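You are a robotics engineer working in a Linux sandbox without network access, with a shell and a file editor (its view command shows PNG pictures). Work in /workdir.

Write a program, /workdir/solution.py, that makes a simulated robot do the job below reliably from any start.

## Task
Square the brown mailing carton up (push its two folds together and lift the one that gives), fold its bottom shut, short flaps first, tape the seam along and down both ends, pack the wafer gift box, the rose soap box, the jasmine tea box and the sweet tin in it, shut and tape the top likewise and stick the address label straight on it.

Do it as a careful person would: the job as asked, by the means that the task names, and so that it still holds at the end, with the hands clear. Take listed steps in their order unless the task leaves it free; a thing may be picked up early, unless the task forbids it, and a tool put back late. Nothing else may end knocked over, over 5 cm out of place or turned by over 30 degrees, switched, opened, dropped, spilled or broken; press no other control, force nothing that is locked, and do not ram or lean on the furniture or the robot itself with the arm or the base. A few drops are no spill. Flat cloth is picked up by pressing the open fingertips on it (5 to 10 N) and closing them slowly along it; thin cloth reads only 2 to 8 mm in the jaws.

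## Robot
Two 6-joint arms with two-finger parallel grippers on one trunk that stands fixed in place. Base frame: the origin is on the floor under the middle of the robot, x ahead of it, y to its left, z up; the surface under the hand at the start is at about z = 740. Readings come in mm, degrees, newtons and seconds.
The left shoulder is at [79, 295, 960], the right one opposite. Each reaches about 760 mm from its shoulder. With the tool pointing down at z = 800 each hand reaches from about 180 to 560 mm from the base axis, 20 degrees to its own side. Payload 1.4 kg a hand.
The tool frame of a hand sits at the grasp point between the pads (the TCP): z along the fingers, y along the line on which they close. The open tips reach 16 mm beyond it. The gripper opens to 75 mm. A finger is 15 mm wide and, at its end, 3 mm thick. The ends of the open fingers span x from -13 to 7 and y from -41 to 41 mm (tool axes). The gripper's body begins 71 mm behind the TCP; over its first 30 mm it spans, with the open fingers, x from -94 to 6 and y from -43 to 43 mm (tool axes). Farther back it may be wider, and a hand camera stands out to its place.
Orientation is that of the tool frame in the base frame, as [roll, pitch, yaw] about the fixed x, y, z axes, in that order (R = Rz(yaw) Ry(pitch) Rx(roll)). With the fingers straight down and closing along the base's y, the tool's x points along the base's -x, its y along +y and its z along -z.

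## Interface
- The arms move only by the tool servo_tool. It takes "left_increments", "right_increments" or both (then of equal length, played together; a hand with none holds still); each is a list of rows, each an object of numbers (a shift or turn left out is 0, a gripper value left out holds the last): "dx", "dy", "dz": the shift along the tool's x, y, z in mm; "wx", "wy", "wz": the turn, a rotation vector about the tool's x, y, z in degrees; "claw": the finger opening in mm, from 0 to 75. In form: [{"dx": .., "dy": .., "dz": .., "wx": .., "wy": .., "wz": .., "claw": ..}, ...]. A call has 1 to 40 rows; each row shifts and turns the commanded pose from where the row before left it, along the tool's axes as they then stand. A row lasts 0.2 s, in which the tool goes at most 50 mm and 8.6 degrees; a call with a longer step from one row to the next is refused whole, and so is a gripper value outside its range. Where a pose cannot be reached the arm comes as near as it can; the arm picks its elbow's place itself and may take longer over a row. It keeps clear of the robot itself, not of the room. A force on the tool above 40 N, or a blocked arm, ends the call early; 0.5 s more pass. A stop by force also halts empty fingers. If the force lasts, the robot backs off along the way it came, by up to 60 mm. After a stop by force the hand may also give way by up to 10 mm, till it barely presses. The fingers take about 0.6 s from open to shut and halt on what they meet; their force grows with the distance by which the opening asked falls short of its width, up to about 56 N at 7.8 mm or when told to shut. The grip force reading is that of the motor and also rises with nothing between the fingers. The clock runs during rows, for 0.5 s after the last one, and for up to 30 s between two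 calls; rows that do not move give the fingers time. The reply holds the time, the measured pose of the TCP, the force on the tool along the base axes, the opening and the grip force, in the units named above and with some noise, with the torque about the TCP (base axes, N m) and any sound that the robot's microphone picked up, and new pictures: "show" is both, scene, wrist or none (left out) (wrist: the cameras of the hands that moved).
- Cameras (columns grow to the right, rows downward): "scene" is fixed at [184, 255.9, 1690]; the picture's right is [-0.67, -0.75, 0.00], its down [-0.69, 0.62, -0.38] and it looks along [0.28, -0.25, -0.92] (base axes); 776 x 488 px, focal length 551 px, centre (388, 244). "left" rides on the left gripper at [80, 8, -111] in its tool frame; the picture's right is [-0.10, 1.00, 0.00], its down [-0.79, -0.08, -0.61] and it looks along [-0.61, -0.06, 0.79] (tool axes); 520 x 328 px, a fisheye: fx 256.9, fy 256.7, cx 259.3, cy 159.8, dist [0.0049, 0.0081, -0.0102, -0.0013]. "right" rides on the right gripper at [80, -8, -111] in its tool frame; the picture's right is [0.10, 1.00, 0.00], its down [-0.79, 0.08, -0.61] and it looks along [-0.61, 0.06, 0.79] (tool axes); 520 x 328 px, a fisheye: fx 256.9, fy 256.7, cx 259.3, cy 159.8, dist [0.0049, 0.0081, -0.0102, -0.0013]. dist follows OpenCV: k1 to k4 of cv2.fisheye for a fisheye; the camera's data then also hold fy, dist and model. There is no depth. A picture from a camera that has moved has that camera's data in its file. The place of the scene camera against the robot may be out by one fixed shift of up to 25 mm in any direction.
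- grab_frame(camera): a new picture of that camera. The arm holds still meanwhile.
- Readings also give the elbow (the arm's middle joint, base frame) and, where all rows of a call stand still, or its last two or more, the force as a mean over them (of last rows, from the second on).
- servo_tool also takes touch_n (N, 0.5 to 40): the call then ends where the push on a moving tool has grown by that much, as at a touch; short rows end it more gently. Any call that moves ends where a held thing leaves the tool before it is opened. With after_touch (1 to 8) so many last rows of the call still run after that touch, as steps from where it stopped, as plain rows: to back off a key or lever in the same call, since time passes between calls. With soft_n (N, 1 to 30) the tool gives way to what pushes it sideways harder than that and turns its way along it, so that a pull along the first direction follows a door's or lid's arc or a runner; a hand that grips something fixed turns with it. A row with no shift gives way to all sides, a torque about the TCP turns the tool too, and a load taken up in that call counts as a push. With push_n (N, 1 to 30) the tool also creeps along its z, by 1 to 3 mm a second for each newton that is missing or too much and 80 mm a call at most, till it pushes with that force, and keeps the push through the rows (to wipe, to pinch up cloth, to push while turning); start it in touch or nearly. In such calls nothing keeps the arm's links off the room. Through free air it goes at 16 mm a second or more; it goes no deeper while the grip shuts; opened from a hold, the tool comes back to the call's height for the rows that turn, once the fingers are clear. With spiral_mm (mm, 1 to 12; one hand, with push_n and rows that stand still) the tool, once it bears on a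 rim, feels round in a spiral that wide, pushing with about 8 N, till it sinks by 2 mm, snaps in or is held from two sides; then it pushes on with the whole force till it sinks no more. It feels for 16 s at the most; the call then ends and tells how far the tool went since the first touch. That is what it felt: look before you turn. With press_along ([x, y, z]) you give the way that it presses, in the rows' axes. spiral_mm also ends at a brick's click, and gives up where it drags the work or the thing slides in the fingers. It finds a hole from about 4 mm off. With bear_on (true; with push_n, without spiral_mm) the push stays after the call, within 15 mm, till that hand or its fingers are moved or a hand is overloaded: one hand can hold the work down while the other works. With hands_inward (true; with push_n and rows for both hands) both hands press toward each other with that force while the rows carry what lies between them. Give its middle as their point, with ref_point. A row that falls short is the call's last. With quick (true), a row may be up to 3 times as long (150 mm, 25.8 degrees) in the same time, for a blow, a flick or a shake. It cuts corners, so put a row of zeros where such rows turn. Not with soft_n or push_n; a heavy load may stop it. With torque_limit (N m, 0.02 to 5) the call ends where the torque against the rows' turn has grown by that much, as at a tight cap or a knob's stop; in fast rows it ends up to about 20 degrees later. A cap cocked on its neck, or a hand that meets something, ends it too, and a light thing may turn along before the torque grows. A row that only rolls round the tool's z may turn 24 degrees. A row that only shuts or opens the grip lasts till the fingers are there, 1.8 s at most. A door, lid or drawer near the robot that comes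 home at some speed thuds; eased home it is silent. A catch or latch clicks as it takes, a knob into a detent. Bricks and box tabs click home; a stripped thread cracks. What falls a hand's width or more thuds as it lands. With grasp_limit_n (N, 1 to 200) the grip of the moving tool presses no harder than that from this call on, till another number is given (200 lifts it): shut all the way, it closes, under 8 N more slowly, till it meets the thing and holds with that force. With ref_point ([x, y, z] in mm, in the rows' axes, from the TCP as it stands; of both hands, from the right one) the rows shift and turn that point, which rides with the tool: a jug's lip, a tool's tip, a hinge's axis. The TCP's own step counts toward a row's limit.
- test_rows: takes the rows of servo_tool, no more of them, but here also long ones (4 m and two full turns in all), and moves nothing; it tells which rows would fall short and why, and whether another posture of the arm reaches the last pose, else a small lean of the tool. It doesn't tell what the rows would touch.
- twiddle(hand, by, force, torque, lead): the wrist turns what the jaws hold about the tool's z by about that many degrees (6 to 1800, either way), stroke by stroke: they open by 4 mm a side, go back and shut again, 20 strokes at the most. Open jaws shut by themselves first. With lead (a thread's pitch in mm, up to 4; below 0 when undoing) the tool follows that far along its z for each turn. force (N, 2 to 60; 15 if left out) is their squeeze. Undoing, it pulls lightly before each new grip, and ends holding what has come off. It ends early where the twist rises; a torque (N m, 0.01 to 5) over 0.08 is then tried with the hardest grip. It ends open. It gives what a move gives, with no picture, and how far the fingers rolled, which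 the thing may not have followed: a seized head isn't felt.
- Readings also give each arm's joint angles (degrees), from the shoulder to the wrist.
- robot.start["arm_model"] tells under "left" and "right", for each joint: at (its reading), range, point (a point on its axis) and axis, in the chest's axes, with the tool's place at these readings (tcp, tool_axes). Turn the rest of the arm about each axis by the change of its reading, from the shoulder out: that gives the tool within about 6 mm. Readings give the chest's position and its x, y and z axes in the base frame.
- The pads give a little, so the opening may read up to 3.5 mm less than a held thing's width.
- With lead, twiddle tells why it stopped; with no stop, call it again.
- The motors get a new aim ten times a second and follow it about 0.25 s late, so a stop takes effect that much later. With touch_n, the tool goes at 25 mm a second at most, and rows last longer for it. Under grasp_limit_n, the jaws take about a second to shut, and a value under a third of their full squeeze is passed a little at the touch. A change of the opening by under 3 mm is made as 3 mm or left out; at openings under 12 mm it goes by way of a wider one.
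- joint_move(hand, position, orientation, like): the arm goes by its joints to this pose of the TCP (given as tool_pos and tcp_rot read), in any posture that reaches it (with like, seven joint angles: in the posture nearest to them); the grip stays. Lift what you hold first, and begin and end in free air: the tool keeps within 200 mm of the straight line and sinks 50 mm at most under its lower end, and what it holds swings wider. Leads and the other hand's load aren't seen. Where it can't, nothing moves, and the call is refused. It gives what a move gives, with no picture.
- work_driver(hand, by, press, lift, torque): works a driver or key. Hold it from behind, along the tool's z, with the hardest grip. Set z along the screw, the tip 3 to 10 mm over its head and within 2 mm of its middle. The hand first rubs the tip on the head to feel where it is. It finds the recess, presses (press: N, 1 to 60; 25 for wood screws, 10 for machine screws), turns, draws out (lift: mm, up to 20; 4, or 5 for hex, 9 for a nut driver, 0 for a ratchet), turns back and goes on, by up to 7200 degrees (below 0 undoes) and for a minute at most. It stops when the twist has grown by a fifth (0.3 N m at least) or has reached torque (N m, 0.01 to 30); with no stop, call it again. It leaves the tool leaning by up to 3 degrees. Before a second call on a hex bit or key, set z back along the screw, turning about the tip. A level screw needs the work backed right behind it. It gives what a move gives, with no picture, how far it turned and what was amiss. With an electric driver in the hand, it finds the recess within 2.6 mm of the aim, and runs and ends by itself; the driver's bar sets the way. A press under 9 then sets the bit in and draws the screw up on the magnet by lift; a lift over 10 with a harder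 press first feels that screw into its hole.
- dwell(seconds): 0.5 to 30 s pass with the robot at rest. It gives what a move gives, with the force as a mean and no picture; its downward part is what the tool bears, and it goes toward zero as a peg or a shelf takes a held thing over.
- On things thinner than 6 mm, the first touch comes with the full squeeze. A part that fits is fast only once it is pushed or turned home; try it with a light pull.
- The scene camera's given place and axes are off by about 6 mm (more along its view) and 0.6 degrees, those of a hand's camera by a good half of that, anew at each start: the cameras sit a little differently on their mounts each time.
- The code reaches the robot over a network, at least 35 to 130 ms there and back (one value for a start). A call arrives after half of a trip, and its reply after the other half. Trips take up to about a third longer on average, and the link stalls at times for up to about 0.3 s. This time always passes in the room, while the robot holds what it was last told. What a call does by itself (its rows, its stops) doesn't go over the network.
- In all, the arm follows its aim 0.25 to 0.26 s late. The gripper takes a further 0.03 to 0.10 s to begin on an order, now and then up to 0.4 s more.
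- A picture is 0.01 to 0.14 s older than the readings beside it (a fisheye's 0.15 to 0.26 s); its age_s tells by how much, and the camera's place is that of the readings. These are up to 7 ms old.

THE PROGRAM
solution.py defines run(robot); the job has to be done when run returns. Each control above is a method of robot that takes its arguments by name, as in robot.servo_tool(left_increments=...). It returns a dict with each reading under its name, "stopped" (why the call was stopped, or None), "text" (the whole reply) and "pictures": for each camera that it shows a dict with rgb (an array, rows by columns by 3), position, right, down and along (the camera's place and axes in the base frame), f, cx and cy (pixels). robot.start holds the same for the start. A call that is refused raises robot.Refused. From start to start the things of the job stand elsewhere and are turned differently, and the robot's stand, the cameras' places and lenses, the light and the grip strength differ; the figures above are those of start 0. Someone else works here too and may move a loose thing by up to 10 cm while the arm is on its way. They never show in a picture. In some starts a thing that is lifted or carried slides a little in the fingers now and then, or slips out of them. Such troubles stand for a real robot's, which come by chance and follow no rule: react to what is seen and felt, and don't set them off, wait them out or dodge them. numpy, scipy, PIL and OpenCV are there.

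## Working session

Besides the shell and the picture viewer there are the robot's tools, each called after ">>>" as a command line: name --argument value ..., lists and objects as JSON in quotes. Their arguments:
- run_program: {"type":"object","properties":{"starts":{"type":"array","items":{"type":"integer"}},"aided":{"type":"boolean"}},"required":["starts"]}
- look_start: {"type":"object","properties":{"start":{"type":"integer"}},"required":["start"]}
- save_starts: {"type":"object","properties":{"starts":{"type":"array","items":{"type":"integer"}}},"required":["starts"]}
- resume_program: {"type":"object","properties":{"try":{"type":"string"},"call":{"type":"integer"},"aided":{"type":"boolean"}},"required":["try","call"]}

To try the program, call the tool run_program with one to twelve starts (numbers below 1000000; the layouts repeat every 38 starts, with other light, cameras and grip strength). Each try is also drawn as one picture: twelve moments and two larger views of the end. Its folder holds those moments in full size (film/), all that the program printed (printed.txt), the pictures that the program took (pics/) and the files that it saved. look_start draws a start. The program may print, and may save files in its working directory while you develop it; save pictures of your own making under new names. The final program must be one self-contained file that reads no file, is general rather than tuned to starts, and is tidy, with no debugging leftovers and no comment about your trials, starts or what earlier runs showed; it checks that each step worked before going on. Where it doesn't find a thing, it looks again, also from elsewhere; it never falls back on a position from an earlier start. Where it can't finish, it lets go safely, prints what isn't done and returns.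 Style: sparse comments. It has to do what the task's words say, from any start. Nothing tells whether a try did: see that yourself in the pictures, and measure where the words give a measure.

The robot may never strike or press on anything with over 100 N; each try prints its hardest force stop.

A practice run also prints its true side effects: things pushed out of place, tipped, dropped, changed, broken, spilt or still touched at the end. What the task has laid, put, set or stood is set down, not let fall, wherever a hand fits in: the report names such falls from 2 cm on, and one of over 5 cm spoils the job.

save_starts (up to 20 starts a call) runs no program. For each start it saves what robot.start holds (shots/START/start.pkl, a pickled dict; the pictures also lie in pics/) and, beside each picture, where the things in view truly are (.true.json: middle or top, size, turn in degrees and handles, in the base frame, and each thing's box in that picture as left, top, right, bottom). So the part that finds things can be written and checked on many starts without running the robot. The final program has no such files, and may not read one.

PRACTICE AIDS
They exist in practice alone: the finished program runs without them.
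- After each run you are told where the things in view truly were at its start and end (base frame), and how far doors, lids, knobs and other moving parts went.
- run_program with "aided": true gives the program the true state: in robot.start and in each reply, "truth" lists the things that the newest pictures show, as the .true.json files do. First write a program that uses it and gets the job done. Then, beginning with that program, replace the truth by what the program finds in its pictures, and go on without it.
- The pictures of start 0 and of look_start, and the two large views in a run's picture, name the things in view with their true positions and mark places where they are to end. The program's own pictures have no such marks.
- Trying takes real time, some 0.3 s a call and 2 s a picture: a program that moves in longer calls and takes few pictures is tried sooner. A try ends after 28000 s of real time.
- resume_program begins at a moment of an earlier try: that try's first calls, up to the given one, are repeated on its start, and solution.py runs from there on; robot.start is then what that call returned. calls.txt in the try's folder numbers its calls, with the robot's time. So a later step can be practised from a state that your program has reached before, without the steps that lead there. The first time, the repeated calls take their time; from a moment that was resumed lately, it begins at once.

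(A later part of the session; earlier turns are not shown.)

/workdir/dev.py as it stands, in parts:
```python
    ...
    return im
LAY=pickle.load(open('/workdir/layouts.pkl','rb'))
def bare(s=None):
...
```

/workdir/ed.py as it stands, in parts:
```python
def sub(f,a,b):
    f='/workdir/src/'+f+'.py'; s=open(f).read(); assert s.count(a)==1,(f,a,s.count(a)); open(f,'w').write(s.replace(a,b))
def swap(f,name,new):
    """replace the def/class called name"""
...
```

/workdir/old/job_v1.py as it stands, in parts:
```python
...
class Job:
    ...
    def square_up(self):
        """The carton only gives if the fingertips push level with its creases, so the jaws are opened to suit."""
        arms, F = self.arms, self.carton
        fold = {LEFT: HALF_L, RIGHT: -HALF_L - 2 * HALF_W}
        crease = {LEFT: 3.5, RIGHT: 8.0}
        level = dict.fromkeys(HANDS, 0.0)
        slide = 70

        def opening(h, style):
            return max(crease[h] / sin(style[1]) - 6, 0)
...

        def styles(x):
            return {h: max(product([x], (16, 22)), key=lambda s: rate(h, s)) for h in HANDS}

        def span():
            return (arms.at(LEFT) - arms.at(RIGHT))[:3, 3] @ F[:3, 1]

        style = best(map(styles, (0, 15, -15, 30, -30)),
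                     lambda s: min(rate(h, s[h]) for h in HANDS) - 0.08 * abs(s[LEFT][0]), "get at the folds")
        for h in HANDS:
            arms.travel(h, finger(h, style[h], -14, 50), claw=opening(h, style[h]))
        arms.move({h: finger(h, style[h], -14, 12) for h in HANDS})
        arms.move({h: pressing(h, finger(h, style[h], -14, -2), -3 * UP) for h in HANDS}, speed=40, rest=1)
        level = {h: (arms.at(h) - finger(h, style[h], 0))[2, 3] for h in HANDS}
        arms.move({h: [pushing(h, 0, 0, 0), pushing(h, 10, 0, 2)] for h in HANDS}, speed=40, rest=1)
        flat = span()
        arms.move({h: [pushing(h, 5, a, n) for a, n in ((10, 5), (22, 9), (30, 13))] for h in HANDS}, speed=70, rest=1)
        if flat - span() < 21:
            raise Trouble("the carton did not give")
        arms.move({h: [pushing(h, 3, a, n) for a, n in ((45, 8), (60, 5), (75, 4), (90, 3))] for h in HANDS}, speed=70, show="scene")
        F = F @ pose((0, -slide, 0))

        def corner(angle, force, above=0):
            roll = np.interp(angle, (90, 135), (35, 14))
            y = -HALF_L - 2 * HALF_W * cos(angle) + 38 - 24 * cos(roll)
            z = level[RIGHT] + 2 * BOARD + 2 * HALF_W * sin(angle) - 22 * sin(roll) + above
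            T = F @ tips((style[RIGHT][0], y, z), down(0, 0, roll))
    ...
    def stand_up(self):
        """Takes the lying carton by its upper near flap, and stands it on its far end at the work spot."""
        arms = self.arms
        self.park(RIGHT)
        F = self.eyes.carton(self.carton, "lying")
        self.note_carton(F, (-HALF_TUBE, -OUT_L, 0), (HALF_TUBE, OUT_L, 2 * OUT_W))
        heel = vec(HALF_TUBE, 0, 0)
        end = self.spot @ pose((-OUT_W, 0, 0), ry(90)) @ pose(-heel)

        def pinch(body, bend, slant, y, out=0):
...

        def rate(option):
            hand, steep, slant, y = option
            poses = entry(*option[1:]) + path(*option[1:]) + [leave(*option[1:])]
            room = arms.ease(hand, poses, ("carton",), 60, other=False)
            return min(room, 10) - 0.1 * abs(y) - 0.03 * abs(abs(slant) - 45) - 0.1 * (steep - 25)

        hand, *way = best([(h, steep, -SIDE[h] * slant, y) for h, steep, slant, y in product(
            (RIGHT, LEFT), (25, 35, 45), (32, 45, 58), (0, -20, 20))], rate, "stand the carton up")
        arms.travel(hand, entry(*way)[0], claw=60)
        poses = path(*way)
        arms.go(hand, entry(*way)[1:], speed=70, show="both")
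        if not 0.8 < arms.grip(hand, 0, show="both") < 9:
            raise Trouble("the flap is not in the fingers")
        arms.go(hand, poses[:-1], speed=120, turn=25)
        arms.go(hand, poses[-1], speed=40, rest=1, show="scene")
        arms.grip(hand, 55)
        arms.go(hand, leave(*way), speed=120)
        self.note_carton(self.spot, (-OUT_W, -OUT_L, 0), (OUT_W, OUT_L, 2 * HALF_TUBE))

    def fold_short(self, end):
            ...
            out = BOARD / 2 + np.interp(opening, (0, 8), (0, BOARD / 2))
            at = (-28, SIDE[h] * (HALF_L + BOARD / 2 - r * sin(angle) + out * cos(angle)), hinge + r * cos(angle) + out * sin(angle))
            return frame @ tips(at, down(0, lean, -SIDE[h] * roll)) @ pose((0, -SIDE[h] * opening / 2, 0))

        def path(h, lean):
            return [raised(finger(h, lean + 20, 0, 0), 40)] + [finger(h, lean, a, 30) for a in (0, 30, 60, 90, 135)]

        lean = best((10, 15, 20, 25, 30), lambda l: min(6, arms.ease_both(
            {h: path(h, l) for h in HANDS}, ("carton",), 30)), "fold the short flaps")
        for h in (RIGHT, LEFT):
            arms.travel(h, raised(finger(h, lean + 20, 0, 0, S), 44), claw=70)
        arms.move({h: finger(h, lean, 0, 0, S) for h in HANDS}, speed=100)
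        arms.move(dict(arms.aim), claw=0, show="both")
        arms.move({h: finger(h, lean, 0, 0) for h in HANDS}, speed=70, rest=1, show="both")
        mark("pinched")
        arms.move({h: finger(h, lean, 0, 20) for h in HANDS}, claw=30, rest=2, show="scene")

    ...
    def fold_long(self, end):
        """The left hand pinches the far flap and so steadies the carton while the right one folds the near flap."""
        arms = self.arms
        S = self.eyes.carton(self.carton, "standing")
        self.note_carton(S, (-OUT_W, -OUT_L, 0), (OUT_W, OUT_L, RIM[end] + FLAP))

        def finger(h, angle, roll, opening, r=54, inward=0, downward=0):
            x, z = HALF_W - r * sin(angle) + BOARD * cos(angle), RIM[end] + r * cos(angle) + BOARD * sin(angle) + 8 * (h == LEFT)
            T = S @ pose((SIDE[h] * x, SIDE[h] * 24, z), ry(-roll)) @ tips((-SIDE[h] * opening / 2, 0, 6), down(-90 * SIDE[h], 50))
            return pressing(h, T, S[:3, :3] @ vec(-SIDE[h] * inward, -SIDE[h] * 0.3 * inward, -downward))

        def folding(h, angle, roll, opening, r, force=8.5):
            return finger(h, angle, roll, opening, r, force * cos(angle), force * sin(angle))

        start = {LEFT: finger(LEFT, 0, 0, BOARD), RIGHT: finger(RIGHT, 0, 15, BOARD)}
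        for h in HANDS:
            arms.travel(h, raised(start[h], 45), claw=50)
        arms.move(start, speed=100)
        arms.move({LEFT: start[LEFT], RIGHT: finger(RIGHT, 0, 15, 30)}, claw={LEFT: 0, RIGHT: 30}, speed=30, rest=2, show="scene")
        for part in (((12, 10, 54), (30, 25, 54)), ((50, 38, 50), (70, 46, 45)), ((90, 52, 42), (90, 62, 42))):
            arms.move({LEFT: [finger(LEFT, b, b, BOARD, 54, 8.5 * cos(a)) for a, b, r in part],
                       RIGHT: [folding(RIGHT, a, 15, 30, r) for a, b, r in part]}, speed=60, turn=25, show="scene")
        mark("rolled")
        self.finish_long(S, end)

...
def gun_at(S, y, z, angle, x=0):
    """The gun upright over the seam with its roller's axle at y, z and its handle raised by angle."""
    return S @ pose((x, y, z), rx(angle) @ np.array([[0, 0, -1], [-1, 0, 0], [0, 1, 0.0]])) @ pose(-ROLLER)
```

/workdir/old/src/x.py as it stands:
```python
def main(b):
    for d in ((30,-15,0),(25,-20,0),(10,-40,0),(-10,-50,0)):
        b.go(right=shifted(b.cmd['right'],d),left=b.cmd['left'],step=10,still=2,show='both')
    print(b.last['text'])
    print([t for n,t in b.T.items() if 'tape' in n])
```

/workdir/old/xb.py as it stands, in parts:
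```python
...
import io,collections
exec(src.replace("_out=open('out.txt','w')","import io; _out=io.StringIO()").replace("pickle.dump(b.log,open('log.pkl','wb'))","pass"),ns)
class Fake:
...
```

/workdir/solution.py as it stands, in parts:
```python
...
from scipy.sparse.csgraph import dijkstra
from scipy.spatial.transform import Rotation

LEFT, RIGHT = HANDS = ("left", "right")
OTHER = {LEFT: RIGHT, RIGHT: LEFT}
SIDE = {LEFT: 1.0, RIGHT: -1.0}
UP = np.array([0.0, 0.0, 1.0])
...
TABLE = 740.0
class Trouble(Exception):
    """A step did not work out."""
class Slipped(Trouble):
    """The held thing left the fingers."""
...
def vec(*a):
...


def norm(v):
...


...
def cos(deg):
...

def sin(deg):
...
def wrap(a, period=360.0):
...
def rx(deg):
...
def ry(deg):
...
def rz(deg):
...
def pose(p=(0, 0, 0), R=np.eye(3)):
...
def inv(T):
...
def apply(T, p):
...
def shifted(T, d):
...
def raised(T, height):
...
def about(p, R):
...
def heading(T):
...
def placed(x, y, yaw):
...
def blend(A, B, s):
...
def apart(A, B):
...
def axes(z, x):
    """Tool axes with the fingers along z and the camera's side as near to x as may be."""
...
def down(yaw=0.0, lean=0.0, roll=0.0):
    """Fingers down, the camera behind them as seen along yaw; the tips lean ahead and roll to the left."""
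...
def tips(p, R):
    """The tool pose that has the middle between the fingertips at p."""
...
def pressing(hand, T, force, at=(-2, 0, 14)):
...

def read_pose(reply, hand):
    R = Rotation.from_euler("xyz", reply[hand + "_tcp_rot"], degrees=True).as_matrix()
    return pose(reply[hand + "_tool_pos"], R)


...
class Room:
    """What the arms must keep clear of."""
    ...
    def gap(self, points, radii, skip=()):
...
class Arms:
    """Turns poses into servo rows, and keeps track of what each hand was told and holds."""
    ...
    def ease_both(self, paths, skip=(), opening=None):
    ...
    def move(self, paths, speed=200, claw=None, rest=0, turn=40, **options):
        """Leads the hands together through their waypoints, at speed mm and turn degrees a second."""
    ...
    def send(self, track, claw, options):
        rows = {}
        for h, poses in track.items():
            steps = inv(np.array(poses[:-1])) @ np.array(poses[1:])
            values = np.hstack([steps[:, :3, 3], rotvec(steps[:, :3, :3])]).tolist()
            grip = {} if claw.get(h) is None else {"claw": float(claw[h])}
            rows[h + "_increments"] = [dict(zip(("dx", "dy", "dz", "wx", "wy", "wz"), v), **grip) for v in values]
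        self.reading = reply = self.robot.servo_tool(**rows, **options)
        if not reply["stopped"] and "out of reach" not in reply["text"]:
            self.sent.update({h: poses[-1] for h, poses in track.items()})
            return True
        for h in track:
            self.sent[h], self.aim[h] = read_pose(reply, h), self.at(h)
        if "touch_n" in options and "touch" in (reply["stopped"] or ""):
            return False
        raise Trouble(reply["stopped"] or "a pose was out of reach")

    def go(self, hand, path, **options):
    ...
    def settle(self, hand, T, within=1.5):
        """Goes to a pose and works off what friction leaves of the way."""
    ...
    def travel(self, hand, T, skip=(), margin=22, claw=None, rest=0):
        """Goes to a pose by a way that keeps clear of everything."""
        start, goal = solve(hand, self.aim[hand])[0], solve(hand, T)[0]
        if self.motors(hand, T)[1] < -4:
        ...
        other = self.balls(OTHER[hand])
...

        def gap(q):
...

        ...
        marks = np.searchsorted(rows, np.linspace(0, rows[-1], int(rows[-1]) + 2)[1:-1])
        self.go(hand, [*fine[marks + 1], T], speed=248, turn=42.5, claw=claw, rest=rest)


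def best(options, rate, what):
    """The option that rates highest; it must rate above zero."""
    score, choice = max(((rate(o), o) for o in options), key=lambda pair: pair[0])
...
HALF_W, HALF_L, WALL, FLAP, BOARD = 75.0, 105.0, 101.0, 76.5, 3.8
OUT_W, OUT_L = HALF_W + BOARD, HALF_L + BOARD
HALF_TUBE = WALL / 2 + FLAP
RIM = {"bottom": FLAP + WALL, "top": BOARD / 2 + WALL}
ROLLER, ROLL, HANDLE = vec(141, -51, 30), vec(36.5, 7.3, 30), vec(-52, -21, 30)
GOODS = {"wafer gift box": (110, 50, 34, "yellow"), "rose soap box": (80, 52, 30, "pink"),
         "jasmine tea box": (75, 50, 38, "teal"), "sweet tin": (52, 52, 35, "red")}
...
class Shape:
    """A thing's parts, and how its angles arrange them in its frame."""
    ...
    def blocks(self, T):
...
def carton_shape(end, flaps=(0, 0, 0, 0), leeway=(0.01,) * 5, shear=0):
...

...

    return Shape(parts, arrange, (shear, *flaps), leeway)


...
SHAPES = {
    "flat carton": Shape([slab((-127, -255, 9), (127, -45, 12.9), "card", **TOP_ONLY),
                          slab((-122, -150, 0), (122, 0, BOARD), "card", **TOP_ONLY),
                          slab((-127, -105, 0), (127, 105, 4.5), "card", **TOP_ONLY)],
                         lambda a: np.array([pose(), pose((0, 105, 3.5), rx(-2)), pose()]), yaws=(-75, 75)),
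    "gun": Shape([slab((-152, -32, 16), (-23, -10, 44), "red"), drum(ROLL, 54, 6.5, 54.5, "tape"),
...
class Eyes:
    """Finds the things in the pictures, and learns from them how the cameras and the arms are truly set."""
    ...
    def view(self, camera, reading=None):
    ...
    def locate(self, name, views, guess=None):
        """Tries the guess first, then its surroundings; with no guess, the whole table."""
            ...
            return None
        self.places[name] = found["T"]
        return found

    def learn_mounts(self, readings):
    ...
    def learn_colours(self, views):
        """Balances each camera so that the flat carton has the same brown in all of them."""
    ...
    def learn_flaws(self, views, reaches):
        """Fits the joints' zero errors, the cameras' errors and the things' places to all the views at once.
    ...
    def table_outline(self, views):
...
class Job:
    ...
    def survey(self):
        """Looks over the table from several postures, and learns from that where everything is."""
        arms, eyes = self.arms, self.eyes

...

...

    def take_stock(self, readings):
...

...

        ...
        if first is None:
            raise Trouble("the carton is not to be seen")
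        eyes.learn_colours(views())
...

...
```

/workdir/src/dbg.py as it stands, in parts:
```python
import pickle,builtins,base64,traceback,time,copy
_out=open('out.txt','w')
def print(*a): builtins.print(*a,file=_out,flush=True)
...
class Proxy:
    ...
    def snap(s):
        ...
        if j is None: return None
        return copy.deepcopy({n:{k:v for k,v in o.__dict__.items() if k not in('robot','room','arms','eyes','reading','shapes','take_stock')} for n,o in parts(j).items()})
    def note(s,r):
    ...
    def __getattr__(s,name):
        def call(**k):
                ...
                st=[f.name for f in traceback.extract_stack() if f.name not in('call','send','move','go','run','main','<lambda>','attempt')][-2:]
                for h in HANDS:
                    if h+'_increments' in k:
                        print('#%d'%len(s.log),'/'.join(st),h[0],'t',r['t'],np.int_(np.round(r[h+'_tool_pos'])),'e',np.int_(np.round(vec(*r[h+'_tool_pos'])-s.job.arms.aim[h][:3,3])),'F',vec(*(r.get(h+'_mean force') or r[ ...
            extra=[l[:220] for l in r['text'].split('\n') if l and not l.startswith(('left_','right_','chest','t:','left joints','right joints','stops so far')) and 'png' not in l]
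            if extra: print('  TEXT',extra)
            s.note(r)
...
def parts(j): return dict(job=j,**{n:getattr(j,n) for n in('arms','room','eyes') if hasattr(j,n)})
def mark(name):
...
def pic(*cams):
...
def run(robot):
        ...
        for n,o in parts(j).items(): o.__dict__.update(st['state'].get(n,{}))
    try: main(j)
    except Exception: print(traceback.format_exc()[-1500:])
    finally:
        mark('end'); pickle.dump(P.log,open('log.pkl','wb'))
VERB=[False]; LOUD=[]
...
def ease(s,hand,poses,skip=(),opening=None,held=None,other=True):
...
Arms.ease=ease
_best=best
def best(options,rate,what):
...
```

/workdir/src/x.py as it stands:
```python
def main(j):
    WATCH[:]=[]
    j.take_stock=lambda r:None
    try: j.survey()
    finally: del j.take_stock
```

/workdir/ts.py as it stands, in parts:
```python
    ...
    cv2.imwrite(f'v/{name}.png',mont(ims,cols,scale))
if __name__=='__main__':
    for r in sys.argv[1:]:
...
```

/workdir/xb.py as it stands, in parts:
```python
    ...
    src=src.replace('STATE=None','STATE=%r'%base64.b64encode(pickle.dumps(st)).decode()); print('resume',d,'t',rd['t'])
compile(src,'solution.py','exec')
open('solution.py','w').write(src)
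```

```bash
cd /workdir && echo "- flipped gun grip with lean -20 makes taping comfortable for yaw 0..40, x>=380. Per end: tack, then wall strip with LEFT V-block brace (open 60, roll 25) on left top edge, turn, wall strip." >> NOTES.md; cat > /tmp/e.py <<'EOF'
import sys; sys.path.insert(0,'/workdir')
from ed import *
swap('arms','best','''
def choose(options, rate, what, enough=6):
    """The first option that rates well enough, or else the best one that will just do."""
    rated = []
    for option in options:
        rated.append((rate(option), option))
        if rated[-1][0] >= enough:
            break
    score, option = max(rated, key=lambda pair: pair[0], default=(-99, None))
    if score < -4:
        raise Trouble("no room or reach to " + what)
    return option
''')
sub('arms','''        raise Trouble(reply["stopped"] or "a pose was out of reach")''','''        for h in HANDS:
            if self.load[h] and self.opening(h) < self.load[h]["width"] / 3:
                self.load[h] = None
                raise Slipped("something slipped out of the %s hand" % h)
        raise Trouble(reply["stopped"] or "a pose was out of reach")''')
sub('arms','''speed=248, turn=42.5, claw=claw, rest=rest)''','''speed=248, turn=42.5, claw=claw, rest=rest)
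        read = read_pose(self.reading, hand)
        if not self.load[hand] and np.any(np.greater(apart(read, self.sent[hand]), (12, 5))):
            self.sent[hand] = read
            self.go(hand, T, rest=rest)''')
sub('eyes','''        self.places[name] = found["T"]
        return found''','''        self.places[name], self.shapes[name].angles = found["T"], found["angles"]
        return found''')
s=open('/workdir/src/dbg.py').read(); s=s[:s.index('_best=best')]+'''_choose=choose
def choose(options,rate,what,enough=6):
    t=time.time(); R=[]
    def r(o): R.append((rate(o),o)); return R[-1][0]
    VERB[0]=what in LOUD
    try: return _choose(options,r,what,enough)
    finally:
        sc,ch=max(R,key=lambda p:p[0],default=(-99,None))
        f=lambda c:'T(%d,%d,%d,%d)'%(*c[:3,3],heading(c)) if isinstance(c,np.ndarray) and c.shape==(4,4) else '('+' '.join(map(f,c))+')' if isinstance(c,(tuple,list)) else str(c)
        print('   chose',what,'%.1f'%sc,f(ch)[:100],'(%d, %.1fs)'%(len(R),time.time()-t))
        if sc<0 and R: VERB[0]=True; rate(ch)
        VERB[0]=False
'''
open('/workdir/src/dbg.py','w').write(s)
EOF
python3 /tmp/e.py; echo "base cam room arms shapes eyes bench carton tape pack job" > order.txt
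cat > src/bench.py <<'EOF'


# ---------------------------------------------------------------- finding, picking and placing

def stance(hand, x, y, z, yaw, lean, roll):
    return pose((x, y * SIDE[hand], z), down(yaw * SIDE[hand], lean, roll * SIDE[hand]))


AHEAD, INWARD, OUTWARD = (270, 150, 950, -10, 0, 0), (400, 310, 985, -75, 12, 15), (350, 130, 965, 35, 0, -25)
PARKED = (290, 420, 985, 0, 0, -20)
ELSEWHERE = (PARKED, (330, 250, 1040, -25, 0, -15), (240, 560, 960, 20, -25, 0), (480, 330, 1020, 0, 10, -15))


def near(A, B, distance, angle):
    return np.all(np.less(apart(A, B), (distance, angle)))


class Bench:
    """Knows where the things on the table are, and moves them about."""

    def __init__(self, robot):
        self.robot, self.room = robot, Room()
        self.arms = Arms(robot, self.room)
        self.eyes = Eyes(robot, self.arms)
        self.table = self.spot = None

    def note(self, name, T, shape=None):
        self.eyes.shapes[name] = shape = shape or self.eyes.shapes[name]
        self.eyes.places[name], self.room.solids[name] = T, shape.blocks(T)

    def forget(self, name):
        del self.eyes.places[name], self.room.solids[name]

    def park(self, *hands):
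        for h in hands:
            if not near(self.arms.aim[h], stance(h, *PARKED), 5, 5):
                self.arms.travel(h, stance(h, *PARKED), claw=75)

    def survey(self):
        """Looks over the table from several postures, and learns from that where everything is."""
        readings = []
        for left, right in ((AHEAD, AHEAD), (INWARD, OUTWARD), (OUTWARD, INWARD), (PARKED, PARKED)):
            self.arms.move({LEFT: stance(LEFT, *left), RIGHT: stance(RIGHT, *right)}, claw=75, rest=2, show="wrist")
            readings.append(self.arms.reading)
        self.take_stock(readings)
        for name, T in list(self.eyes.places.items()):
            self.note(name, T)
        for name in SHAPES.keys() - self.eyes.places.keys() - {"leaflet"}:
            self.look(name)

    def take_stock(self, readings):
        arms, eyes = self.arms, self.eyes
        eyes.learn_mounts(readings)

        def views():
            return [eyes.view("scene", readings[-1])] + [eyes.view(h, r) for r in readings for h in HANDS]

        if not any(eyes.locate("flat carton", [view]) for view in views()):
            raise Trouble("the carton is not to be seen")
        eyes.learn_colours(views())
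        eyes.learn_flaws(views(), (32, 24, 16, 10, 6))
        for name in SHAPES:
            eyes.locate(name, views(), eyes.places.get(name))
        eyes.learn_flaws(views(), (8, 5, 3, 2, 2))
        arms.aim = {h: arms.at(h) for h in HANDS}
        self.table = eyes.table_outline(views())

    def glance(self, name, cameras=("scene", *HANDS), guess=None):
        views = [self.eyes.view(camera) for camera in cameras]
        found = self.eyes.locate(name, views, self.eyes.places.get(name) if guess is None else guess)
        if found:
            self.note(name, found["T"])
        return found

    def look(self, name, cameras=("scene", *HANDS), guess=None):
        """Where a thing is now. If it does not show from here, the free hands look from elsewhere."""
        found = self.glance(name, cameras, guess)
        for place in ELSEWHERE:
            if found:
                break
            for h in HANDS:
                if not self.arms.load[h]:
                    self.arms.travel(h, stance(h, *place), claw=75, rest=1)
            found = self.glance(name, guess=guess) or self.eyes.locate(name, [self.eyes.view(c) for c in ("scene", *HANDS)])
        if not found:
            raise Trouble("the %s is not to be seen" % name)
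        self.note(name, found["T"])
        return found["T"]

    def on_table(self, points):
        return min(cv2.pointPolygonTest(self.table, (float(x), float(y)), True) for x, y, _ in points)

    def elbow_room(self, points, *skip):
        return self.room.gap(points + 30 * UP, 0, ("table", "robot", *skip))

    def room_for(self, name, T):
        """How far a thing put here would be from the table's edge, from the other things and from the work spot."""
        corners = self.eyes.shapes[name].outline
        outline = np.linspace(corners, np.roll(corners, 1, 0), 6, endpoint=False).reshape(-1, 2)
        points = apply(T, np.c_[outline, np.zeros(len(outline))])
        return min(self.on_table(points), self.elbow_room(points, name), norm(points - self.spot[:3, 3]).min() - 125)

    def pick(self, name, plan, width, force, load):
        """plan gives the hand and its grip, in the thing's frame, for the thing's place."""
        arms = self.arms
        for _ in range(5):
            T = self.eyes.places[name]
            hand, grip = plan(T)
            self.park(*[h for h in [OTHER[hand]] if name != "gun"])
            arms.travel(hand, raised(T @ grip, 75), claw=75, rest=1)
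            seen = self.look(name, ("scene", hand))
            if not near(seen, T, 20, 12):
                continue
            arms.go(hand, raised(seen @ grip, 42), claw=min(width + 34, 75), speed=100)
            arms.settle(hand, seen @ grip, 2.5)
            if near(arms.at(hand), seen @ grip, 7, 6) and abs(arms.grip(hand, 0, grasp_limit_n=force) - width) < 6:
                arms.load[hand] = dict(load(grip), name=name, grip=grip, width=width, taken=seen)
                self.forget(name)
                arms.go(hand, raised(seen @ grip, 60), speed=100)
                return hand, grip
            arms.grip(hand, 75)
            arms.go(hand, raised(seen @ grip, 75), speed=100)
        raise Trouble("the %s cannot be gripped" % name)

    def put(self, hand, T):
        arms = self.arms
        load = arms.load[hand]
        goal = T @ load["grip"]
        arms.travel(hand, raised(goal, 60))
        arms.settle(hand, raised(goal, 8), 4)
        arms.load[hand] = None
        arms.go(hand, raised(arms.aim[hand], -9), speed=50, rest=1)
        arms.grip(hand, min(load["width"] + 34, 75))
        self.note(load["name"], T)
        arms.go(hand, raised(goal, 75), speed=150)
EOF
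cat > src/carton.py <<'EOF'


# ---------------------------------------------------------------- making up the carton

WORK_YAW = 20
LOOSE = (8, 10, 10, 10, 10)


class Folder(Bench):
    """Erects the carton, folds its flaps and turns it."""

    def find_spot(self):
        """A place within good reach of both hands where the carton can be turned round."""
        circle = rz(np.arange(0, 360, 15))[:, :, 0]

        def rate(p):
            room = min(self.elbow_room(p + 135 * circle, "flat carton", "gun"), self.on_table(p + 110 * circle))
            return min(room, 25) + 3 * min(room, 0) - 0.12 * norm((p - (420, -50, TABLE)) * (1, 0.6, 1))

        self.spot = placed(*max(vec(*product(range(330, 500, 10), range(-260, 80, 10), [TABLE])), key=rate)[:2], WORK_YAW)

    def carton(self, shape=None, guess=None):
        """Looks at the carton with the hands out of the way."""
        if shape:
            self.note("carton", self.eyes.places["carton"] if guess is None else guess, shape)
        self.park(*HANDS)
        return self.look("carton")

    def square_up(self):
        """The carton only gives if the fingertips push level with its creases, so the jaws are opened to suit."""
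        arms = self.arms
        fold = {LEFT: HALF_L, RIGHT: -HALF_L - 2 * HALF_W}
        crease = {LEFT: 3.5, RIGHT: 8.0}
        level = dict.fromkeys(HANDS, 0.0)
        slide = 70

        def opening(h, style):
            return max(crease[h] / sin(style[1]) - 6, 0)

        def finger(h, style, inward, z=0, angle=0):
            (x, roll, lean), r, late = style, opening(h, style) / 2 + 3, max(angle - 30, 0) / 60
            inward, roll = inward + SIDE[h] * slide * late, roll + (38 - roll) * late
            if h == RIGHT:
                inward, z = inward + 2 * HALF_W * (1 - cos(angle)), z + 2 * HALF_W * sin(angle) - angle / 6
            elif late:
                z += 4
            at = (x, fold[h] - SIDE[h] * (inward - r * cos(roll)), level[h] + z + r * sin(roll))
            return F @ tips(at, down(0, lean * late, -SIDE[h] * roll))

        def pushing(h, inward, angle, force):
            T = finger(h, style[h], inward, 0, angle)
            return pressing(h, T, -SIDE[h] * force * F[:3, 1] - 2 * UP * (angle <= 30 * (h == LEFT)))

        def rate(h, style):
            poses = [finger(h, style, -14), finger(h, style, 5), finger(h, style, 0, 0, 90)]
            room = arms.ease(h, poses, ("table", "flat carton"), opening(h, style), other=False)
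            return min(room, 8) - 0.1 * abs(style[1] - 22) - 0.05 * abs(style[2])

        def styles(x):
            return {h: max(product([x], (16, 22, 30), (0, 15, -15)), key=lambda s: rate(h, s)) for h in HANDS}

        def span():
            return (arms.at(LEFT) - arms.at(RIGHT))[:3, 3] @ F[:3, 1]

        for _ in range(4):
            F = planned = self.eyes.places["flat carton"]
            style = choose(map(styles, (0, 15, -15, 30, -30)), lambda s: min(rate(h, s[h]) for h in HANDS), "get at the folds", 4)
            for h in HANDS:
                arms.travel(h, finger(h, style[h], -14, 60), claw=opening(h, style[h]), rest=1)
            F = self.look("flat carton")
            if near(F, planned, 15, 5) and all(near(arms.aim[h], finger(h, style[h], -14, 60), 40, 10) for h in HANDS):
                break
        arms.move({h: [finger(h, style[h], -14, z) for z in (50, 12)] for h in HANDS})
        arms.move({h: pressing(h, finger(h, style[h], -14, -2), -3 * UP) for h in HANDS}, speed=40, rest=1)
        level = {h: (arms.at(h) - finger(h, style[h], 0))[2, 3] for h in HANDS}
        arms.move({h: [pushing(h, 0, 0, 0), pushing(h, 10, 0, 2)] for h in HANDS}, speed=40, rest=1)
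        flat = span()
        arms.move({h: [pushing(h, 5, a, n) for a, n in ((10, 5), (22, 9), (30, 13))] for h in HANDS}, speed=70, rest=1)
        print('level', level, 'gave', flat - span())
        if flat - span() < 21:
            arms.move({h: [pushing(h, 0, 0, 0), finger(h, style[h], -14, 60)] for h in HANDS}, speed=70)
            raise Trouble("the carton did not give")
        arms.move({h: [pushing(h, 3, a, n) for a, n in ((45, 8), (60, 5), (75, 4), (90, 3))] for h in HANDS}, speed=70)
        self.forget("flat carton")
        self.note("carton", F @ pose((0, -slide, 0)), carton_shape("lying"))
        self.break_creases(style[RIGHT][0], style[RIGHT][2], level[RIGHT])

    def break_creases(self, x, lean, level):
        """Presses the opened carton over the other way, so that it springs back to square."""
        arms, F = self.arms, self.eyes.places["carton"]

        def corner(angle, force, above=0):
            roll = np.interp(angle, (90, 135), (35, 14))
            y = -HALF_L - 2 * HALF_W * cos(angle) + 38 - 24 * cos(roll)
            z = level + 2 * BOARD + 2 * HALF_W * sin(angle) - 22 * sin(roll) + above
            return pressing(RIGHT, F @ tips((x, y, z), down(0, lean, roll)), force * (0.25 * sin(angle) ** 4 * F[:3, 1] - UP))

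        arms.go(RIGHT, corner(88, 0, 8), claw=44, speed=60, rest=1)
        arms.go(RIGHT, [corner(90, 5), corner(94, 11)], speed=60)
        arms.go(LEFT, shifted(arms.at(LEFT), F[:3, :3] @ vec(0, 45, 50)), speed=80)
        self.note("carton", F, carton_shape("lying", shear=10))
        self.park(LEFT)
        arms.go(RIGHT, [corner(a, n) for a, n in ((108, 11), (122, 10), (135, 9))], speed=70, rest=20)
        arms.go(RIGHT, [corner(a, n) for a, n in ((128, 5), (115, 4), (100, 2), (90, 0))] + [corner(85, 0, 45)], speed=90)
        self.note("carton", F, carton_shape("lying", leeway=(15, 1, 1, 1, 1)))

    def stand_up(self, end):
        """Takes the lying carton by its upper near flap, and stands it on its far end at the work spot."""
        arms, F = self.arms, self.carton()
        heel = vec(RIM[end] - WALL / 2, 0, 0)
        upright = self.spot @ pose((-OUT_W, 0, 0), ry(90)) @ pose(-heel)
        shear = self.eyes.shapes["carton"].angles[0]

        def pinch(body, bend, slant, y, out=0):
            z = vec(cos(slant), sin(slant), 0)
            hinge = body @ pose((-WALL / 2, y + 2 * HALF_W * sin(shear), 2 * HALF_W * cos(shear) + 1.5 * BOARD), ry(bend))
            return hinge @ pose((-58 - out, 0, 0), axes(z, np.sign(slant) * np.cross(z, UP)))

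        def path(steep, slant, y):
            first, last = pinch(F, steep, slant, y), pinch(upright, 0, slant, y)
            poses = []
            for s, lift in zip((0, 0.15, 0.3, 0.5, 0.7, 0.85, 1), (15, 15, 20, 30, 35, 35, 35)):
                bend = max(steep - 90 * s, 3)
                yaw = s * wrap(heading(self.spot) - heading(F))
                T = pinch(F @ pose(UP * lift, rz(yaw)) @ about(heel, ry(90 * s)), bend, slant, y)
                T[:2, 3] = blend(first, last, s)[:2, 3]
                poses.append(T)
            return poses + [last]

        def entry(steep, slant, y):
            T = pose(pinch(F, 0, slant, y)[:3, 3], pinch(F, steep, slant, y)[:3, :3])
            return [shifted(T, F[:3, :3] @ vec(x, 0, z)) for x, z in ((-40, 70), (-40, 16), (-3, 12))]

        def leave(steep, slant, y):
            return pose(pinch(upright, -2, slant, y, 42)[:3, 3], pinch(upright, -30, slant, y)[:3, :3])

        def rate(option):
            y, steep, slant, hand = option
            way = steep, -SIDE[hand] * slant, y
            return arms.ease(hand, entry(*way) + path(*way) + [leave(*way)], ("carton",), 60, other=False)

        y, steep, slant, hand = choose(product((0, -20, 20), (25, 35, 45), (45, 32, 58), (RIGHT, LEFT)), rate, "stand the carton up", 4)
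        way = steep, -SIDE[hand] * slant, y
        arms.travel(hand, entry(*way)[0], claw=60)
        arms.go(hand, entry(*way)[1:], speed=70)
        if not 0.8 < arms.grip(hand, 0, grasp_limit_n=200) < 9:
            arms.go(hand, entry(*way)[::-1], claw=60, speed=70)
            raise Trouble("the flap is not in the fingers")
        arms.go(hand, path(*way)[:-1], speed=120, turn=25)
        arms.go(hand, path(*way)[-1], speed=40, rest=1)
        arms.grip(hand, 55)
        arms.go(hand, leave(*way), speed=120)
        self.note("carton", self.spot, carton_shape(end, leeway=(15, 3, 3, 3, 3)))

    def fold_short(self, end):
        """Both hands pinch the short flaps to square the carton, then push them far enough in that they stay level."""
        arms, S = self.arms, self.carton()
        hinge, deepest = RIM[end] - BOARD, 148 if end == "bottom" else 140
        shear = self.eyes.shapes["carton"].angles[0]

        def finger(h, lean, angle, opening, frame=self.spot, shear=0):
            roll, r = np.interp(angle, (0, 45), (0, 20)), 50
            out = BOARD / 2 + np.interp(opening, (0, 8), (0, BOARD / 2))
            at = (-28, SIDE[h] * (HALF_L - r * sin(angle) + out * cos(angle)) - 28 * sin(shear), hinge + r * cos(angle) + out * sin(angle))
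            return frame @ tips(at, down(shear, lean, -SIDE[h] * roll)) @ pose((0, -SIDE[h] * opening / 2, 0))

        def folding(h, angle, force):
            return pressing(h, finger(h, lean, angle, 30), force * (self.spot[:3, :3] @ vec(0, -SIDE[h] * cos(angle), -sin(angle))))

        def above(h, lean):
            return raised(finger(h, lean + 20 * (end == "bottom"), 0, 0, S, shear), 44)

        def rate(lean):
            return arms.ease_both({h: np.array([above(h, lean)] + [finger(h, lean, a, 30) for a in (0, 30, 60, 90, deepest)])
                                   for h in HANDS}, ("carton",), 30)

        lean = choose((10, 15, 20, 25, 30, 0), rate, "fold the short flaps")
        for h in (RIGHT, LEFT):
            arms.travel(h, above(h, lean), claw=70)
        arms.move({h: finger(h, lean, 0, 0, S, shear) for h in HANDS}, speed=100)
        arms.move(dict(arms.aim), claw=0, grasp_limit_n=200)
        arms.move({h: finger(h, lean, 0, 0) for h in HANDS}, speed=70, rest=1)
        self.note("carton", self.spot, carton_shape(end, (0, 85, 0, 85), LOOSE))
        arms.move({h: finger(h, lean, 0, 20) for h in HANDS}, claw=30, rest=2)
        stages = (8, 4), (18, 8), (35, 9), (60, 8), (90, 7), (115, 7), (135, 7), (deepest, 7)
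        arms.move({h: [folding(h, *stage) for stage in stages] for h in HANDS}, speed=50, rest=40)
        arms.move({h: [finger(h, lean, 100, 30), raised(finger(h, lean + 20, 60, 30), 80)] for h in HANDS}, speed=120)

    def fold_long(self, end):
        """The left hand pinches the far flap and so steadies the carton while the right one folds the near flap.
        It ends holding both flaps down."""
        arms, S = self.arms, self.carton()

        def finger(h, angle, roll, opening, r=54, inward=0, downward=0):
            x, z = HALF_W - r * sin(angle) + BOARD * cos(angle), RIM[end] + r * cos(angle) + BOARD * sin(angle)
            T = S @ pose((SIDE[h] * x, SIDE[h] * 24, z), ry(-roll)) @ tips((-SIDE[h] * opening / 2, 0, 6), down(-90 * SIDE[h], lean[h]))
            return pressing(h, T, S[:3, :3] @ vec(-SIDE[h] * inward, -SIDE[h] * 0.3 * inward, -downward))

        def folding(h, angle, roll, opening, r, force=8.5):
            return finger(h, angle, roll, opening, r, force * cos(angle), force * sin(angle))

        lean = dict.fromkeys(HANDS, 50)
        start = {LEFT: finger(LEFT, 0, 0, BOARD), RIGHT: finger(RIGHT, 0, 15, BOARD)}
        stages = (12, 10, 54), (30, 25, 54), (50, 38, 50), (70, 46, 45), (90, 52, 42), (90, 62, 42)
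        paths = {LEFT: [finger(LEFT, b, b, BOARD, 54, 8.5 * cos(a)) for a, b, r in stages],
                 RIGHT: [folding(RIGHT, a, 15, 30, r) for a, b, r in stages]}
        choose([0], lambda o: arms.ease_both({h: np.array([raised(start[h], 45)] + paths[h]) for h in HANDS}, ("carton",), 30), "fold the long flaps")
        for h in HANDS:
            arms.travel(h, raised(start[h], 45), claw=50)
        arms.move(start, speed=100)
        arms.move({LEFT: start[LEFT], RIGHT: finger(RIGHT, 0, 15, 30)}, claw={LEFT: 0, RIGHT: 30}, speed=30, rest=2)
        arms.move(paths, speed=60, turn=25)
        arms.go(LEFT, [folding(LEFT, 62, 50, 32, 58, 6), folding(LEFT, 65, 20, 32, 58, 9)], claw=32, speed=80)
        arms.go(LEFT, [folding(LEFT, 75, 0, 32, 58, 11), folding(LEFT, 90, 0, 32, 58, 13)], speed=60, rest=20)
        away = finger(RIGHT, 90, 15, 30, 42)
        arms.go(RIGHT, [away, shifted(away, S[:3, :3] @ vec(0, -80, 60))], speed=100)
        self.note("carton", S, carton_shape(end, (90,) * 4, (2, 6, 1, 6, 1)))

    def squeeze(self, grips, half, force):
        """Both hands' poses for pressing on opposite walls; grips holds the poses of the middle between them."""
        paths = {}
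        for h in HANDS:
            def finger(T, out=0):
                return T @ tips((0, SIDE[h] * (half + 3 + out), 0), down(0, 0, -SIDE[h] * 30))

            pressed = [pressing(h, finger(T), -SIDE[h] * force * T[:3, 1]) for T in grips]
            ends = [[raised(finger(T, 25), 60), finger(T, 25), finger(T, 3)] for T in (grips[0], grips[-1])]
            paths[h] = np.array(ends[0] + pressed + ends[1][::-1])
        return paths

    def carry(self, paths):
        arms = self.arms
        for h in HANDS:
            arms.travel(h, paths[h][0], claw=0)
        arms.move({h: p[1:3] for h, p in paths.items()}, speed=120)
        arms.move({h: p[3:-2] for h, p in paths.items()}, speed=70, turn=30)
        arms.move({h: p[-2:] for h, p in paths.items()}, speed=120)

    def turn(self, yaw, within=8):
        """Turns the carton at the work spot, a stroke at a time, till it heads that way."""
        for _ in range(8):
            S = self.carton()
            height = min(self.eyes.shapes["carton"].rim - 32, 125)
            left = wrap(yaw - heading(S))
            if abs(left) < within and near(S, self.spot, 35, 360):
                return

            def stroke(option):
                share, quarter, lean = option
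                by = np.clip(left, -90, 90) * share
                goal = pose(self.spot[:3, 3], rz(by) @ S[:3, :3])
                grips = blend(S, goal, np.linspace(0, 1, 8)) @ pose(UP * height, rz(90 * quarter) @ ry(-lean))
                return self.squeeze(grips, OUT_W if quarter % 2 else OUT_L, 7)

            quarters = [q for q in range(4) if abs(wrap(heading(S) + 90 * q)) < 85]
            self.carry(stroke(option := choose(product((1, 0.85, 0.7, 0.55, 0.4, 0.25), quarters, (10, -5, 25)),
                              lambda o: self.arms.ease_both(stroke(o), ("carton",), 0), "turn the carton", 3)))
            self.note("carton", pose(self.spot[:3, 3], rz(np.clip(left, -90, 90) * option[0]) @ S[:3, :3]))
        raise Trouble("the carton will not turn")

    def tip_over(self):
        """Lifts the carton by the near top corners of its ends, so that it swings, and lays it on its far side."""
        S = self.carton()
        pivot, edge = vec(-56, 0, 146), vec(OUT_W, 0, 0)

        def swing(option):
            yaw, back, lean = option
            goal = pose(self.spot[:3, 3], rz(yaw)) @ pose((-back, 0, 0))
            grips = []
            for tilt, lift in ((0, 0), (8, 3), (20, 6), (35, 10), (50, 10), (62, 2), (75, 0), (90, 0)):
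                T = blend(S, goal, min(tilt / 50, 1))
                grips.append(T @ pose(apply(about(edge, ry(tilt)), pivot) + lift * UP, ry(0.6 * tilt - lean)))
            return self.squeeze(grips, OUT_L, 9), goal @ pose((OUT_W + HALF_TUBE, 0, 0))

        paths, lying = swing(choose(product((0, 20, -20), (170, 150), (30, 20, 40)),
                                    lambda o: self.arms.ease_both(swing(o)[0], ("carton",), 0), "turn the carton over"))
        self.carry(paths)
        self.note("carton", lying, carton_shape("tipped"))
EOF
cat > src/tape.py <<'EOF'


# ---------------------------------------------------------------- taping

TAPING_GRIP = pose(HANDLE, down(180, -20))


def gun_load(grip):
    balls = vec((141, -51, 44, 14), (141, -51, 16, 14), (115, -35, 15, 16), (*ROLL, 30), (-138, -21, 30, 18),
                (-105, -21, 30, 18), *[(*(ROLL + rz(a) @ (28, 0, 0)), 28) for a in range(0, 360, 60)])
    balls[:, :3] = apply(inv(grip), balls[:, :3])
    return dict(balls=balls, weight=4.5, middle=apply(inv(grip), (15, 0, 30)))


def gun_at(S, y, z, angle):
    """The gun upright over the seam with its roller's axle at y, z and its handle raised by angle."""
    return S @ pose((0, y, z), rx(angle) @ vec((0, 0, -1), (-1, 0, 0), (0, 1, 0))) @ pose(-ROLLER)


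class Taper(Folder):
    """Works the tape gun with the right hand, while the left one holds the carton."""

    gun_home = None

    def shift_gun(self, goals):
        """Lays the gun down at the first of the goals that can be reached."""
        def rate(T, lean):
            tool = T @ pose(HANDLE, down(0, lean))
            return self.arms.ease(RIGHT, [tool, raised(tool, 75)], ("gun", "table"), 56, other=False)

        def plan(T):
            nonlocal goal
            goal, lean = choose(((G, lean) for G in goals() for lean in (12, 25, 0)),
                                lambda o: min(rate(T, o[1]), rate(*o)), "move the tape gun")
            return RIGHT, pose(HANDLE, down(0, lean))

        goal = None
        self.pick("gun", plan, 22, 200, gun_load)
        if self.gun_home is None:
            self.gun_home = self.arms.load[RIGHT]["taken"]
        self.put(RIGHT, goal)

    def gun_handy(self, T):
        poses = [T @ TAPING_GRIP, raised(T @ TAPING_GRIP, 75)]
        return self.arms.ease(RIGHT, poses, ("gun", "table"), 56, other=False)

    def ready_gun(self):
        """Lays the gun so that it can be gripped the way that taping needs."""
        G = self.eyes.places["gun"]

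        def goals():
            moves = sorted(product(range(-240, 121, 30), range(-150, 91, 30), range(0, 131, 10)),
                           key=lambda m: np.hypot(m[0], m[1]) + m[2])
            for x, y, turn in moves:
                T = shifted(G, (x, y, 0)) @ about(ROLL, rz(turn))
                if self.gun_handy(T) > 11 and self.room_for("gun", T) > 20:
                    yield T

        if self.gun_handy(G) < 2 or self.room_for("gun", G) < 5:
            self.shift_gun(goals)

    def return_gun(self):
        for _ in range(3):
            if self.gun_home is None or near(self.look("gun"), self.gun_home, 25, 12):
                return
            self.shift_gun(lambda: [self.gun_home])
        raise Trouble("the tape gun is not back in its place")

    def take_gun(self):
        self.pick("gun", lambda T: (RIGHT, TAPING_GRIP), 22, 200, gun_load)
        if self.gun_home is None:
            self.gun_home = self.arms.load[RIGHT]["taken"]

    def roller(self, y, z, angle=88, inward=0, downward=0):
        S = self.eyes.places["carton"]
        grip = self.arms.load[RIGHT]["grip"]
        return pressing(RIGHT, gun_at(S, y, z, angle) @ grip, inward * S[:3, 1] - downward * UP, apply(inv(grip), ROLLER))

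    def roll(self, path, speed=50, **options):
        """Leads the gun along, and counts how often the tape is heard to run."""
        self.arms.go(RIGHT, path, speed=speed, **options)
        return (self.arms.reading.get("heard") or "").count("rip")

    def cut(self, y, top):
        self.roll([self.roller(y, top, a, 0, 3) for a in (105, 120, 135, 150)], 120)
        self.roll([self.roller(y + 5, top + 15, 148), self.roller(y, top + 60, 110)], 150)

    def tack(self, end):
        """A short strip holds the flaps shut, which frees the left hand."""
        arms, top = self.arms, RIM[end] + 14
        self.take_gun()
        arms.travel(RIGHT, self.roller(-95, top + 45))
        pic('scene', 'left', 'right')
        self.roll([self.roller(-95, top + 5), self.roller(-95, top, downward=6.5)], rest=1)
        pic('scene')
        runs = self.roll([self.roller(y, top, downward=6.5) for y in (-70, -45, -20)])
        self.cut(-20, top)
        if runs < 3:
            raise Trouble("the tape did not take")
        arms.go(LEFT, shifted(arms.at(LEFT), 60 * UP + 40 * self.eyes.places["carton"][:3, 1]), speed=100)

    def tape(self, end):
        """Runs a strip up the right end and along the seam, while the left hand braces the other end."""
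        arms, S = self.arms, self.eyes.places["carton"]
        rim, top, wall = RIM[end], RIM[end] + 14, -OUT_L - 12

        def brace(lean, out=0, above=0):
            return S @ tips((0, OUT_L + out - 30 * cos(25), rim + BOARD + above - 30 * sin(25)), down(0, lean, -25))

        if not arms.load[RIGHT]:
            self.take_gun()
        arms.travel(RIGHT, self.roller(wall - 35, rim - 20, 92))
        lean = choose((0, 12, 24), lambda l: arms.ease(LEFT, [brace(l), brace(l, 14, 50)], ("carton",), 60), "brace the carton")
        arms.travel(LEFT, brace(lean, 14, 50), claw=60)
        arms.go(LEFT, [brace(lean, 14, 5), pressing(LEFT, brace(lean, 8), -5 * UP),
                       pressing(LEFT, brace(lean), -9 * UP - 2.5 * S[:3, 1])], speed=70)
        pic('scene', 'right')
        self.roll([self.roller(wall - 20, rim - 72, 92), self.roller(wall, rim - 72, 92, 5)], 80, rest=1)
        pic('scene')
        runs = self.roll([self.roller(wall, z, 92, 5) for z in (rim - 50, rim - 28, rim - 8)], 40)
        self.roll([self.roller(wall, rim - 2, 92, 1), self.roller(wall + 2, top, 90), self.roller(wall + 18, top, 88, 0, 2),
                   self.roller(wall + 22, top, 88, 0, 6.5)], 80)
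        pic('scene')
        along = self.roll([self.roller(y, top, downward=6.5) for y in (-70, -35, 0)])
        arms.go(LEFT, [brace(lean, 8), brace(lean, 20, 50)], speed=100)
        self.park(LEFT)
        along += self.roll([self.roller(y, top, downward=6.5) for y in (35, 70, 97)])
        self.cut(97, top)
        print('runs', runs, along)
        pic('scene', 'left')
        self.put(RIGHT, arms.load[RIGHT]["taken"])
EOF
cat > src/pack.py <<'EOF'


# ---------------------------------------------------------------- packing

SLOTS = {"wafer gift box": (34, 40), "rose soap box": (-34, -48), "jasmine tea box": (-34, 48), "sweet tin": (34, -54)}


class Packer(Taper):
    """Puts the goods into the open carton, in two rows."""

    def good_grip(self, name, yaw, lean, along=0, roll=0, skew=0, depth=15):
        return pose((0, 0, 0), rz(yaw)) @ tips((along, 0, GOODS[name][2] - depth), down(skew, lean, roll))

    def good_ease(self, name, hand, tool):
        return self.arms.ease(hand, [tool, raised(tool, 75)], (name,), 75, other=False)

    def take_good(self, name, plan):
        length, width, height, _ = GOODS[name]

        def load(grip):
            middles = apply(inv(grip), list(product((17 - length / 2, 0, length / 2 - 17), (-10, 10), [height / 2])))
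            return dict(balls=np.c_[middles, np.full(6, 22)], weight=1, middle=middles.mean(0))

        return self.pick(name, plan, width, 12, load)

    def way_in(self, name, yaw, lean, roll):
        """From above the carton's middle, where the flaps leave most room, down to the good's place."""
        x, y = SLOTS[name]
        tilt = ry(-np.sign(x) * roll)
        floor = 2 * BOARD + 26 * sin(roll)
        stops = (0.6 * x, 0.4 * y, RIM["top"] + FLAP + 30), (0.6 * x, 0.4 * y, 75), (x, y, 58), (x, y, floor + 2)
        return self.eyes.places["carton"] @ pose(stops, tilt) @ self.good_grip(name, yaw, lean)

    def ways_in(self, name):
        def rate(way):
            return self.arms.ease(way[0], self.way_in(name, *way[1:]), (), GOODS[name][1] + 6, other=False)

        ways = [max(((h, yaw, lean, roll) for yaw, roll in product((90, -90), (10, 15))), key=rate)
                for h, lean in product(HANDS, (-25, -18, 22, 30))]
        scores = [rate(way) for way in ways]
        print(name, [(w, round(float(s), 1)) for w, s in zip(ways, scores) if s > -5])
        return [way for way, score in zip(ways, scores) if score > max(min(max(scores), 3) - 1.5, -4)]

    def grip_yaws(self, name):
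        return range(0, 360, 180 if GOODS[name][0] > GOODS[name][1] else 30)

    def direct_grip(self, name, T, ways):
        """The best way to take a good from there straight into the carton, after its rating."""
        return max((min(self.good_ease(name, way[0], T @ self.good_grip(name, yaw, way[2])), 8), way, yaw)
                   for way in ways for yaw in self.grip_yaws(name))

    def bring_near(self, name, ways):
        """Fetches a good, askew and by its end if need be, to a place from which it can be packed."""
        end = 22 - GOODS[name][0] / 2
        manners = sorted(product((0, end), (0, 10, -10, 20, -20, 30, -30), (0, 12, -12, 24, -24)),
                         key=lambda m: (m[0] != 0) + abs(m[1]) ** 1.5 + abs(m[2]) ** 1.5)

        def plan(T):
            nonlocal grip, goal
            (along, roll, skew), lean, hand, yaw = choose(
                product(manners, (10, 30, 42, 50), HANDS, self.grip_yaws(name)),
                lambda o: self.good_ease(name, o[2], T @ self.good_grip(name, o[3], o[1], *o[0])), "fetch the " + name, 1.5)
            grip = self.good_grip(name, yaw, lean, along)
            spots = sorted(product(range(200, 640, 35), range(-560, 520, 35)), key=lambda p: norm(T[:2, 3] - p))
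            places = (placed(*p, turn) for p in spots if self.room_for("sweet tin", placed(*p, 0)) > -30 for turn in range(0, 360, 20))

            def rate(P):
                score = self.good_ease(name, hand, P @ grip) + 3
                score = min(score, self.room_for(name, P) / 2 - 7) if score > 0 else score - 50
                return min(score, self.direct_grip(name, P, ways)[0]) if score > 0 else score - 50

            goal = choose(places, rate, "set the %s down" % name)
            return hand, self.good_grip(name, yaw, lean, along, roll, skew)

        grip = goal = None
        hand, _ = self.take_good(name, plan)
        self.arms.load[hand]["grip"] = grip
        self.put(hand, goal)

    def pack(self, name):
        arms = self.arms
        self.carton()
        ways = self.ways_in(name)
        if not ways:
            raise Trouble("no hand reaches into the carton")
        if self.direct_grip(name, self.look(name), ways)[0] < 2:
            self.bring_near(name, ways)

        def plan(T):
            nonlocal way
            score, way, yaw = self.direct_grip(name, T, ways)
            if score < -2:
                raise Trouble("the %s is out of reach" % name)
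            return way[0], self.good_grip(name, yaw, way[2])

        way = None
        hand, _ = self.take_good(name, plan)
        path = self.way_in(name, *way[1:])
        arms.travel(hand, path[0])
        arms.go(hand, path[1:], speed=80, rest=1)
        pic('scene', hand)
        arms.load[hand] = None
        arms.grip(hand, GOODS[name][1] + 9)
        arms.go(hand, [*path[2:0:-1], raised(path[0], -20)], speed=120)
EOF
cat > src/job.py <<'EOF'


# ---------------------------------------------------------------- the job

class Job(Packer):
    def steps(self):
        yield self.survey,
        yield self.find_spot,
        yield self.square_up,
        for end in RIM:
            yield self.stand_up, end
            yield self.ready_gun,
            if end == "top":
                yield from product([self.pack], GOODS)
            yield self.fold_short, end
            yield self.fold_long, end
            yield self.tack, end
            yield self.tape, end
            yield self.turn, WORK_YAW + 190, 15
            yield self.about_face,
            yield self.tape, end
            if end == "bottom":
                yield self.tip_over,
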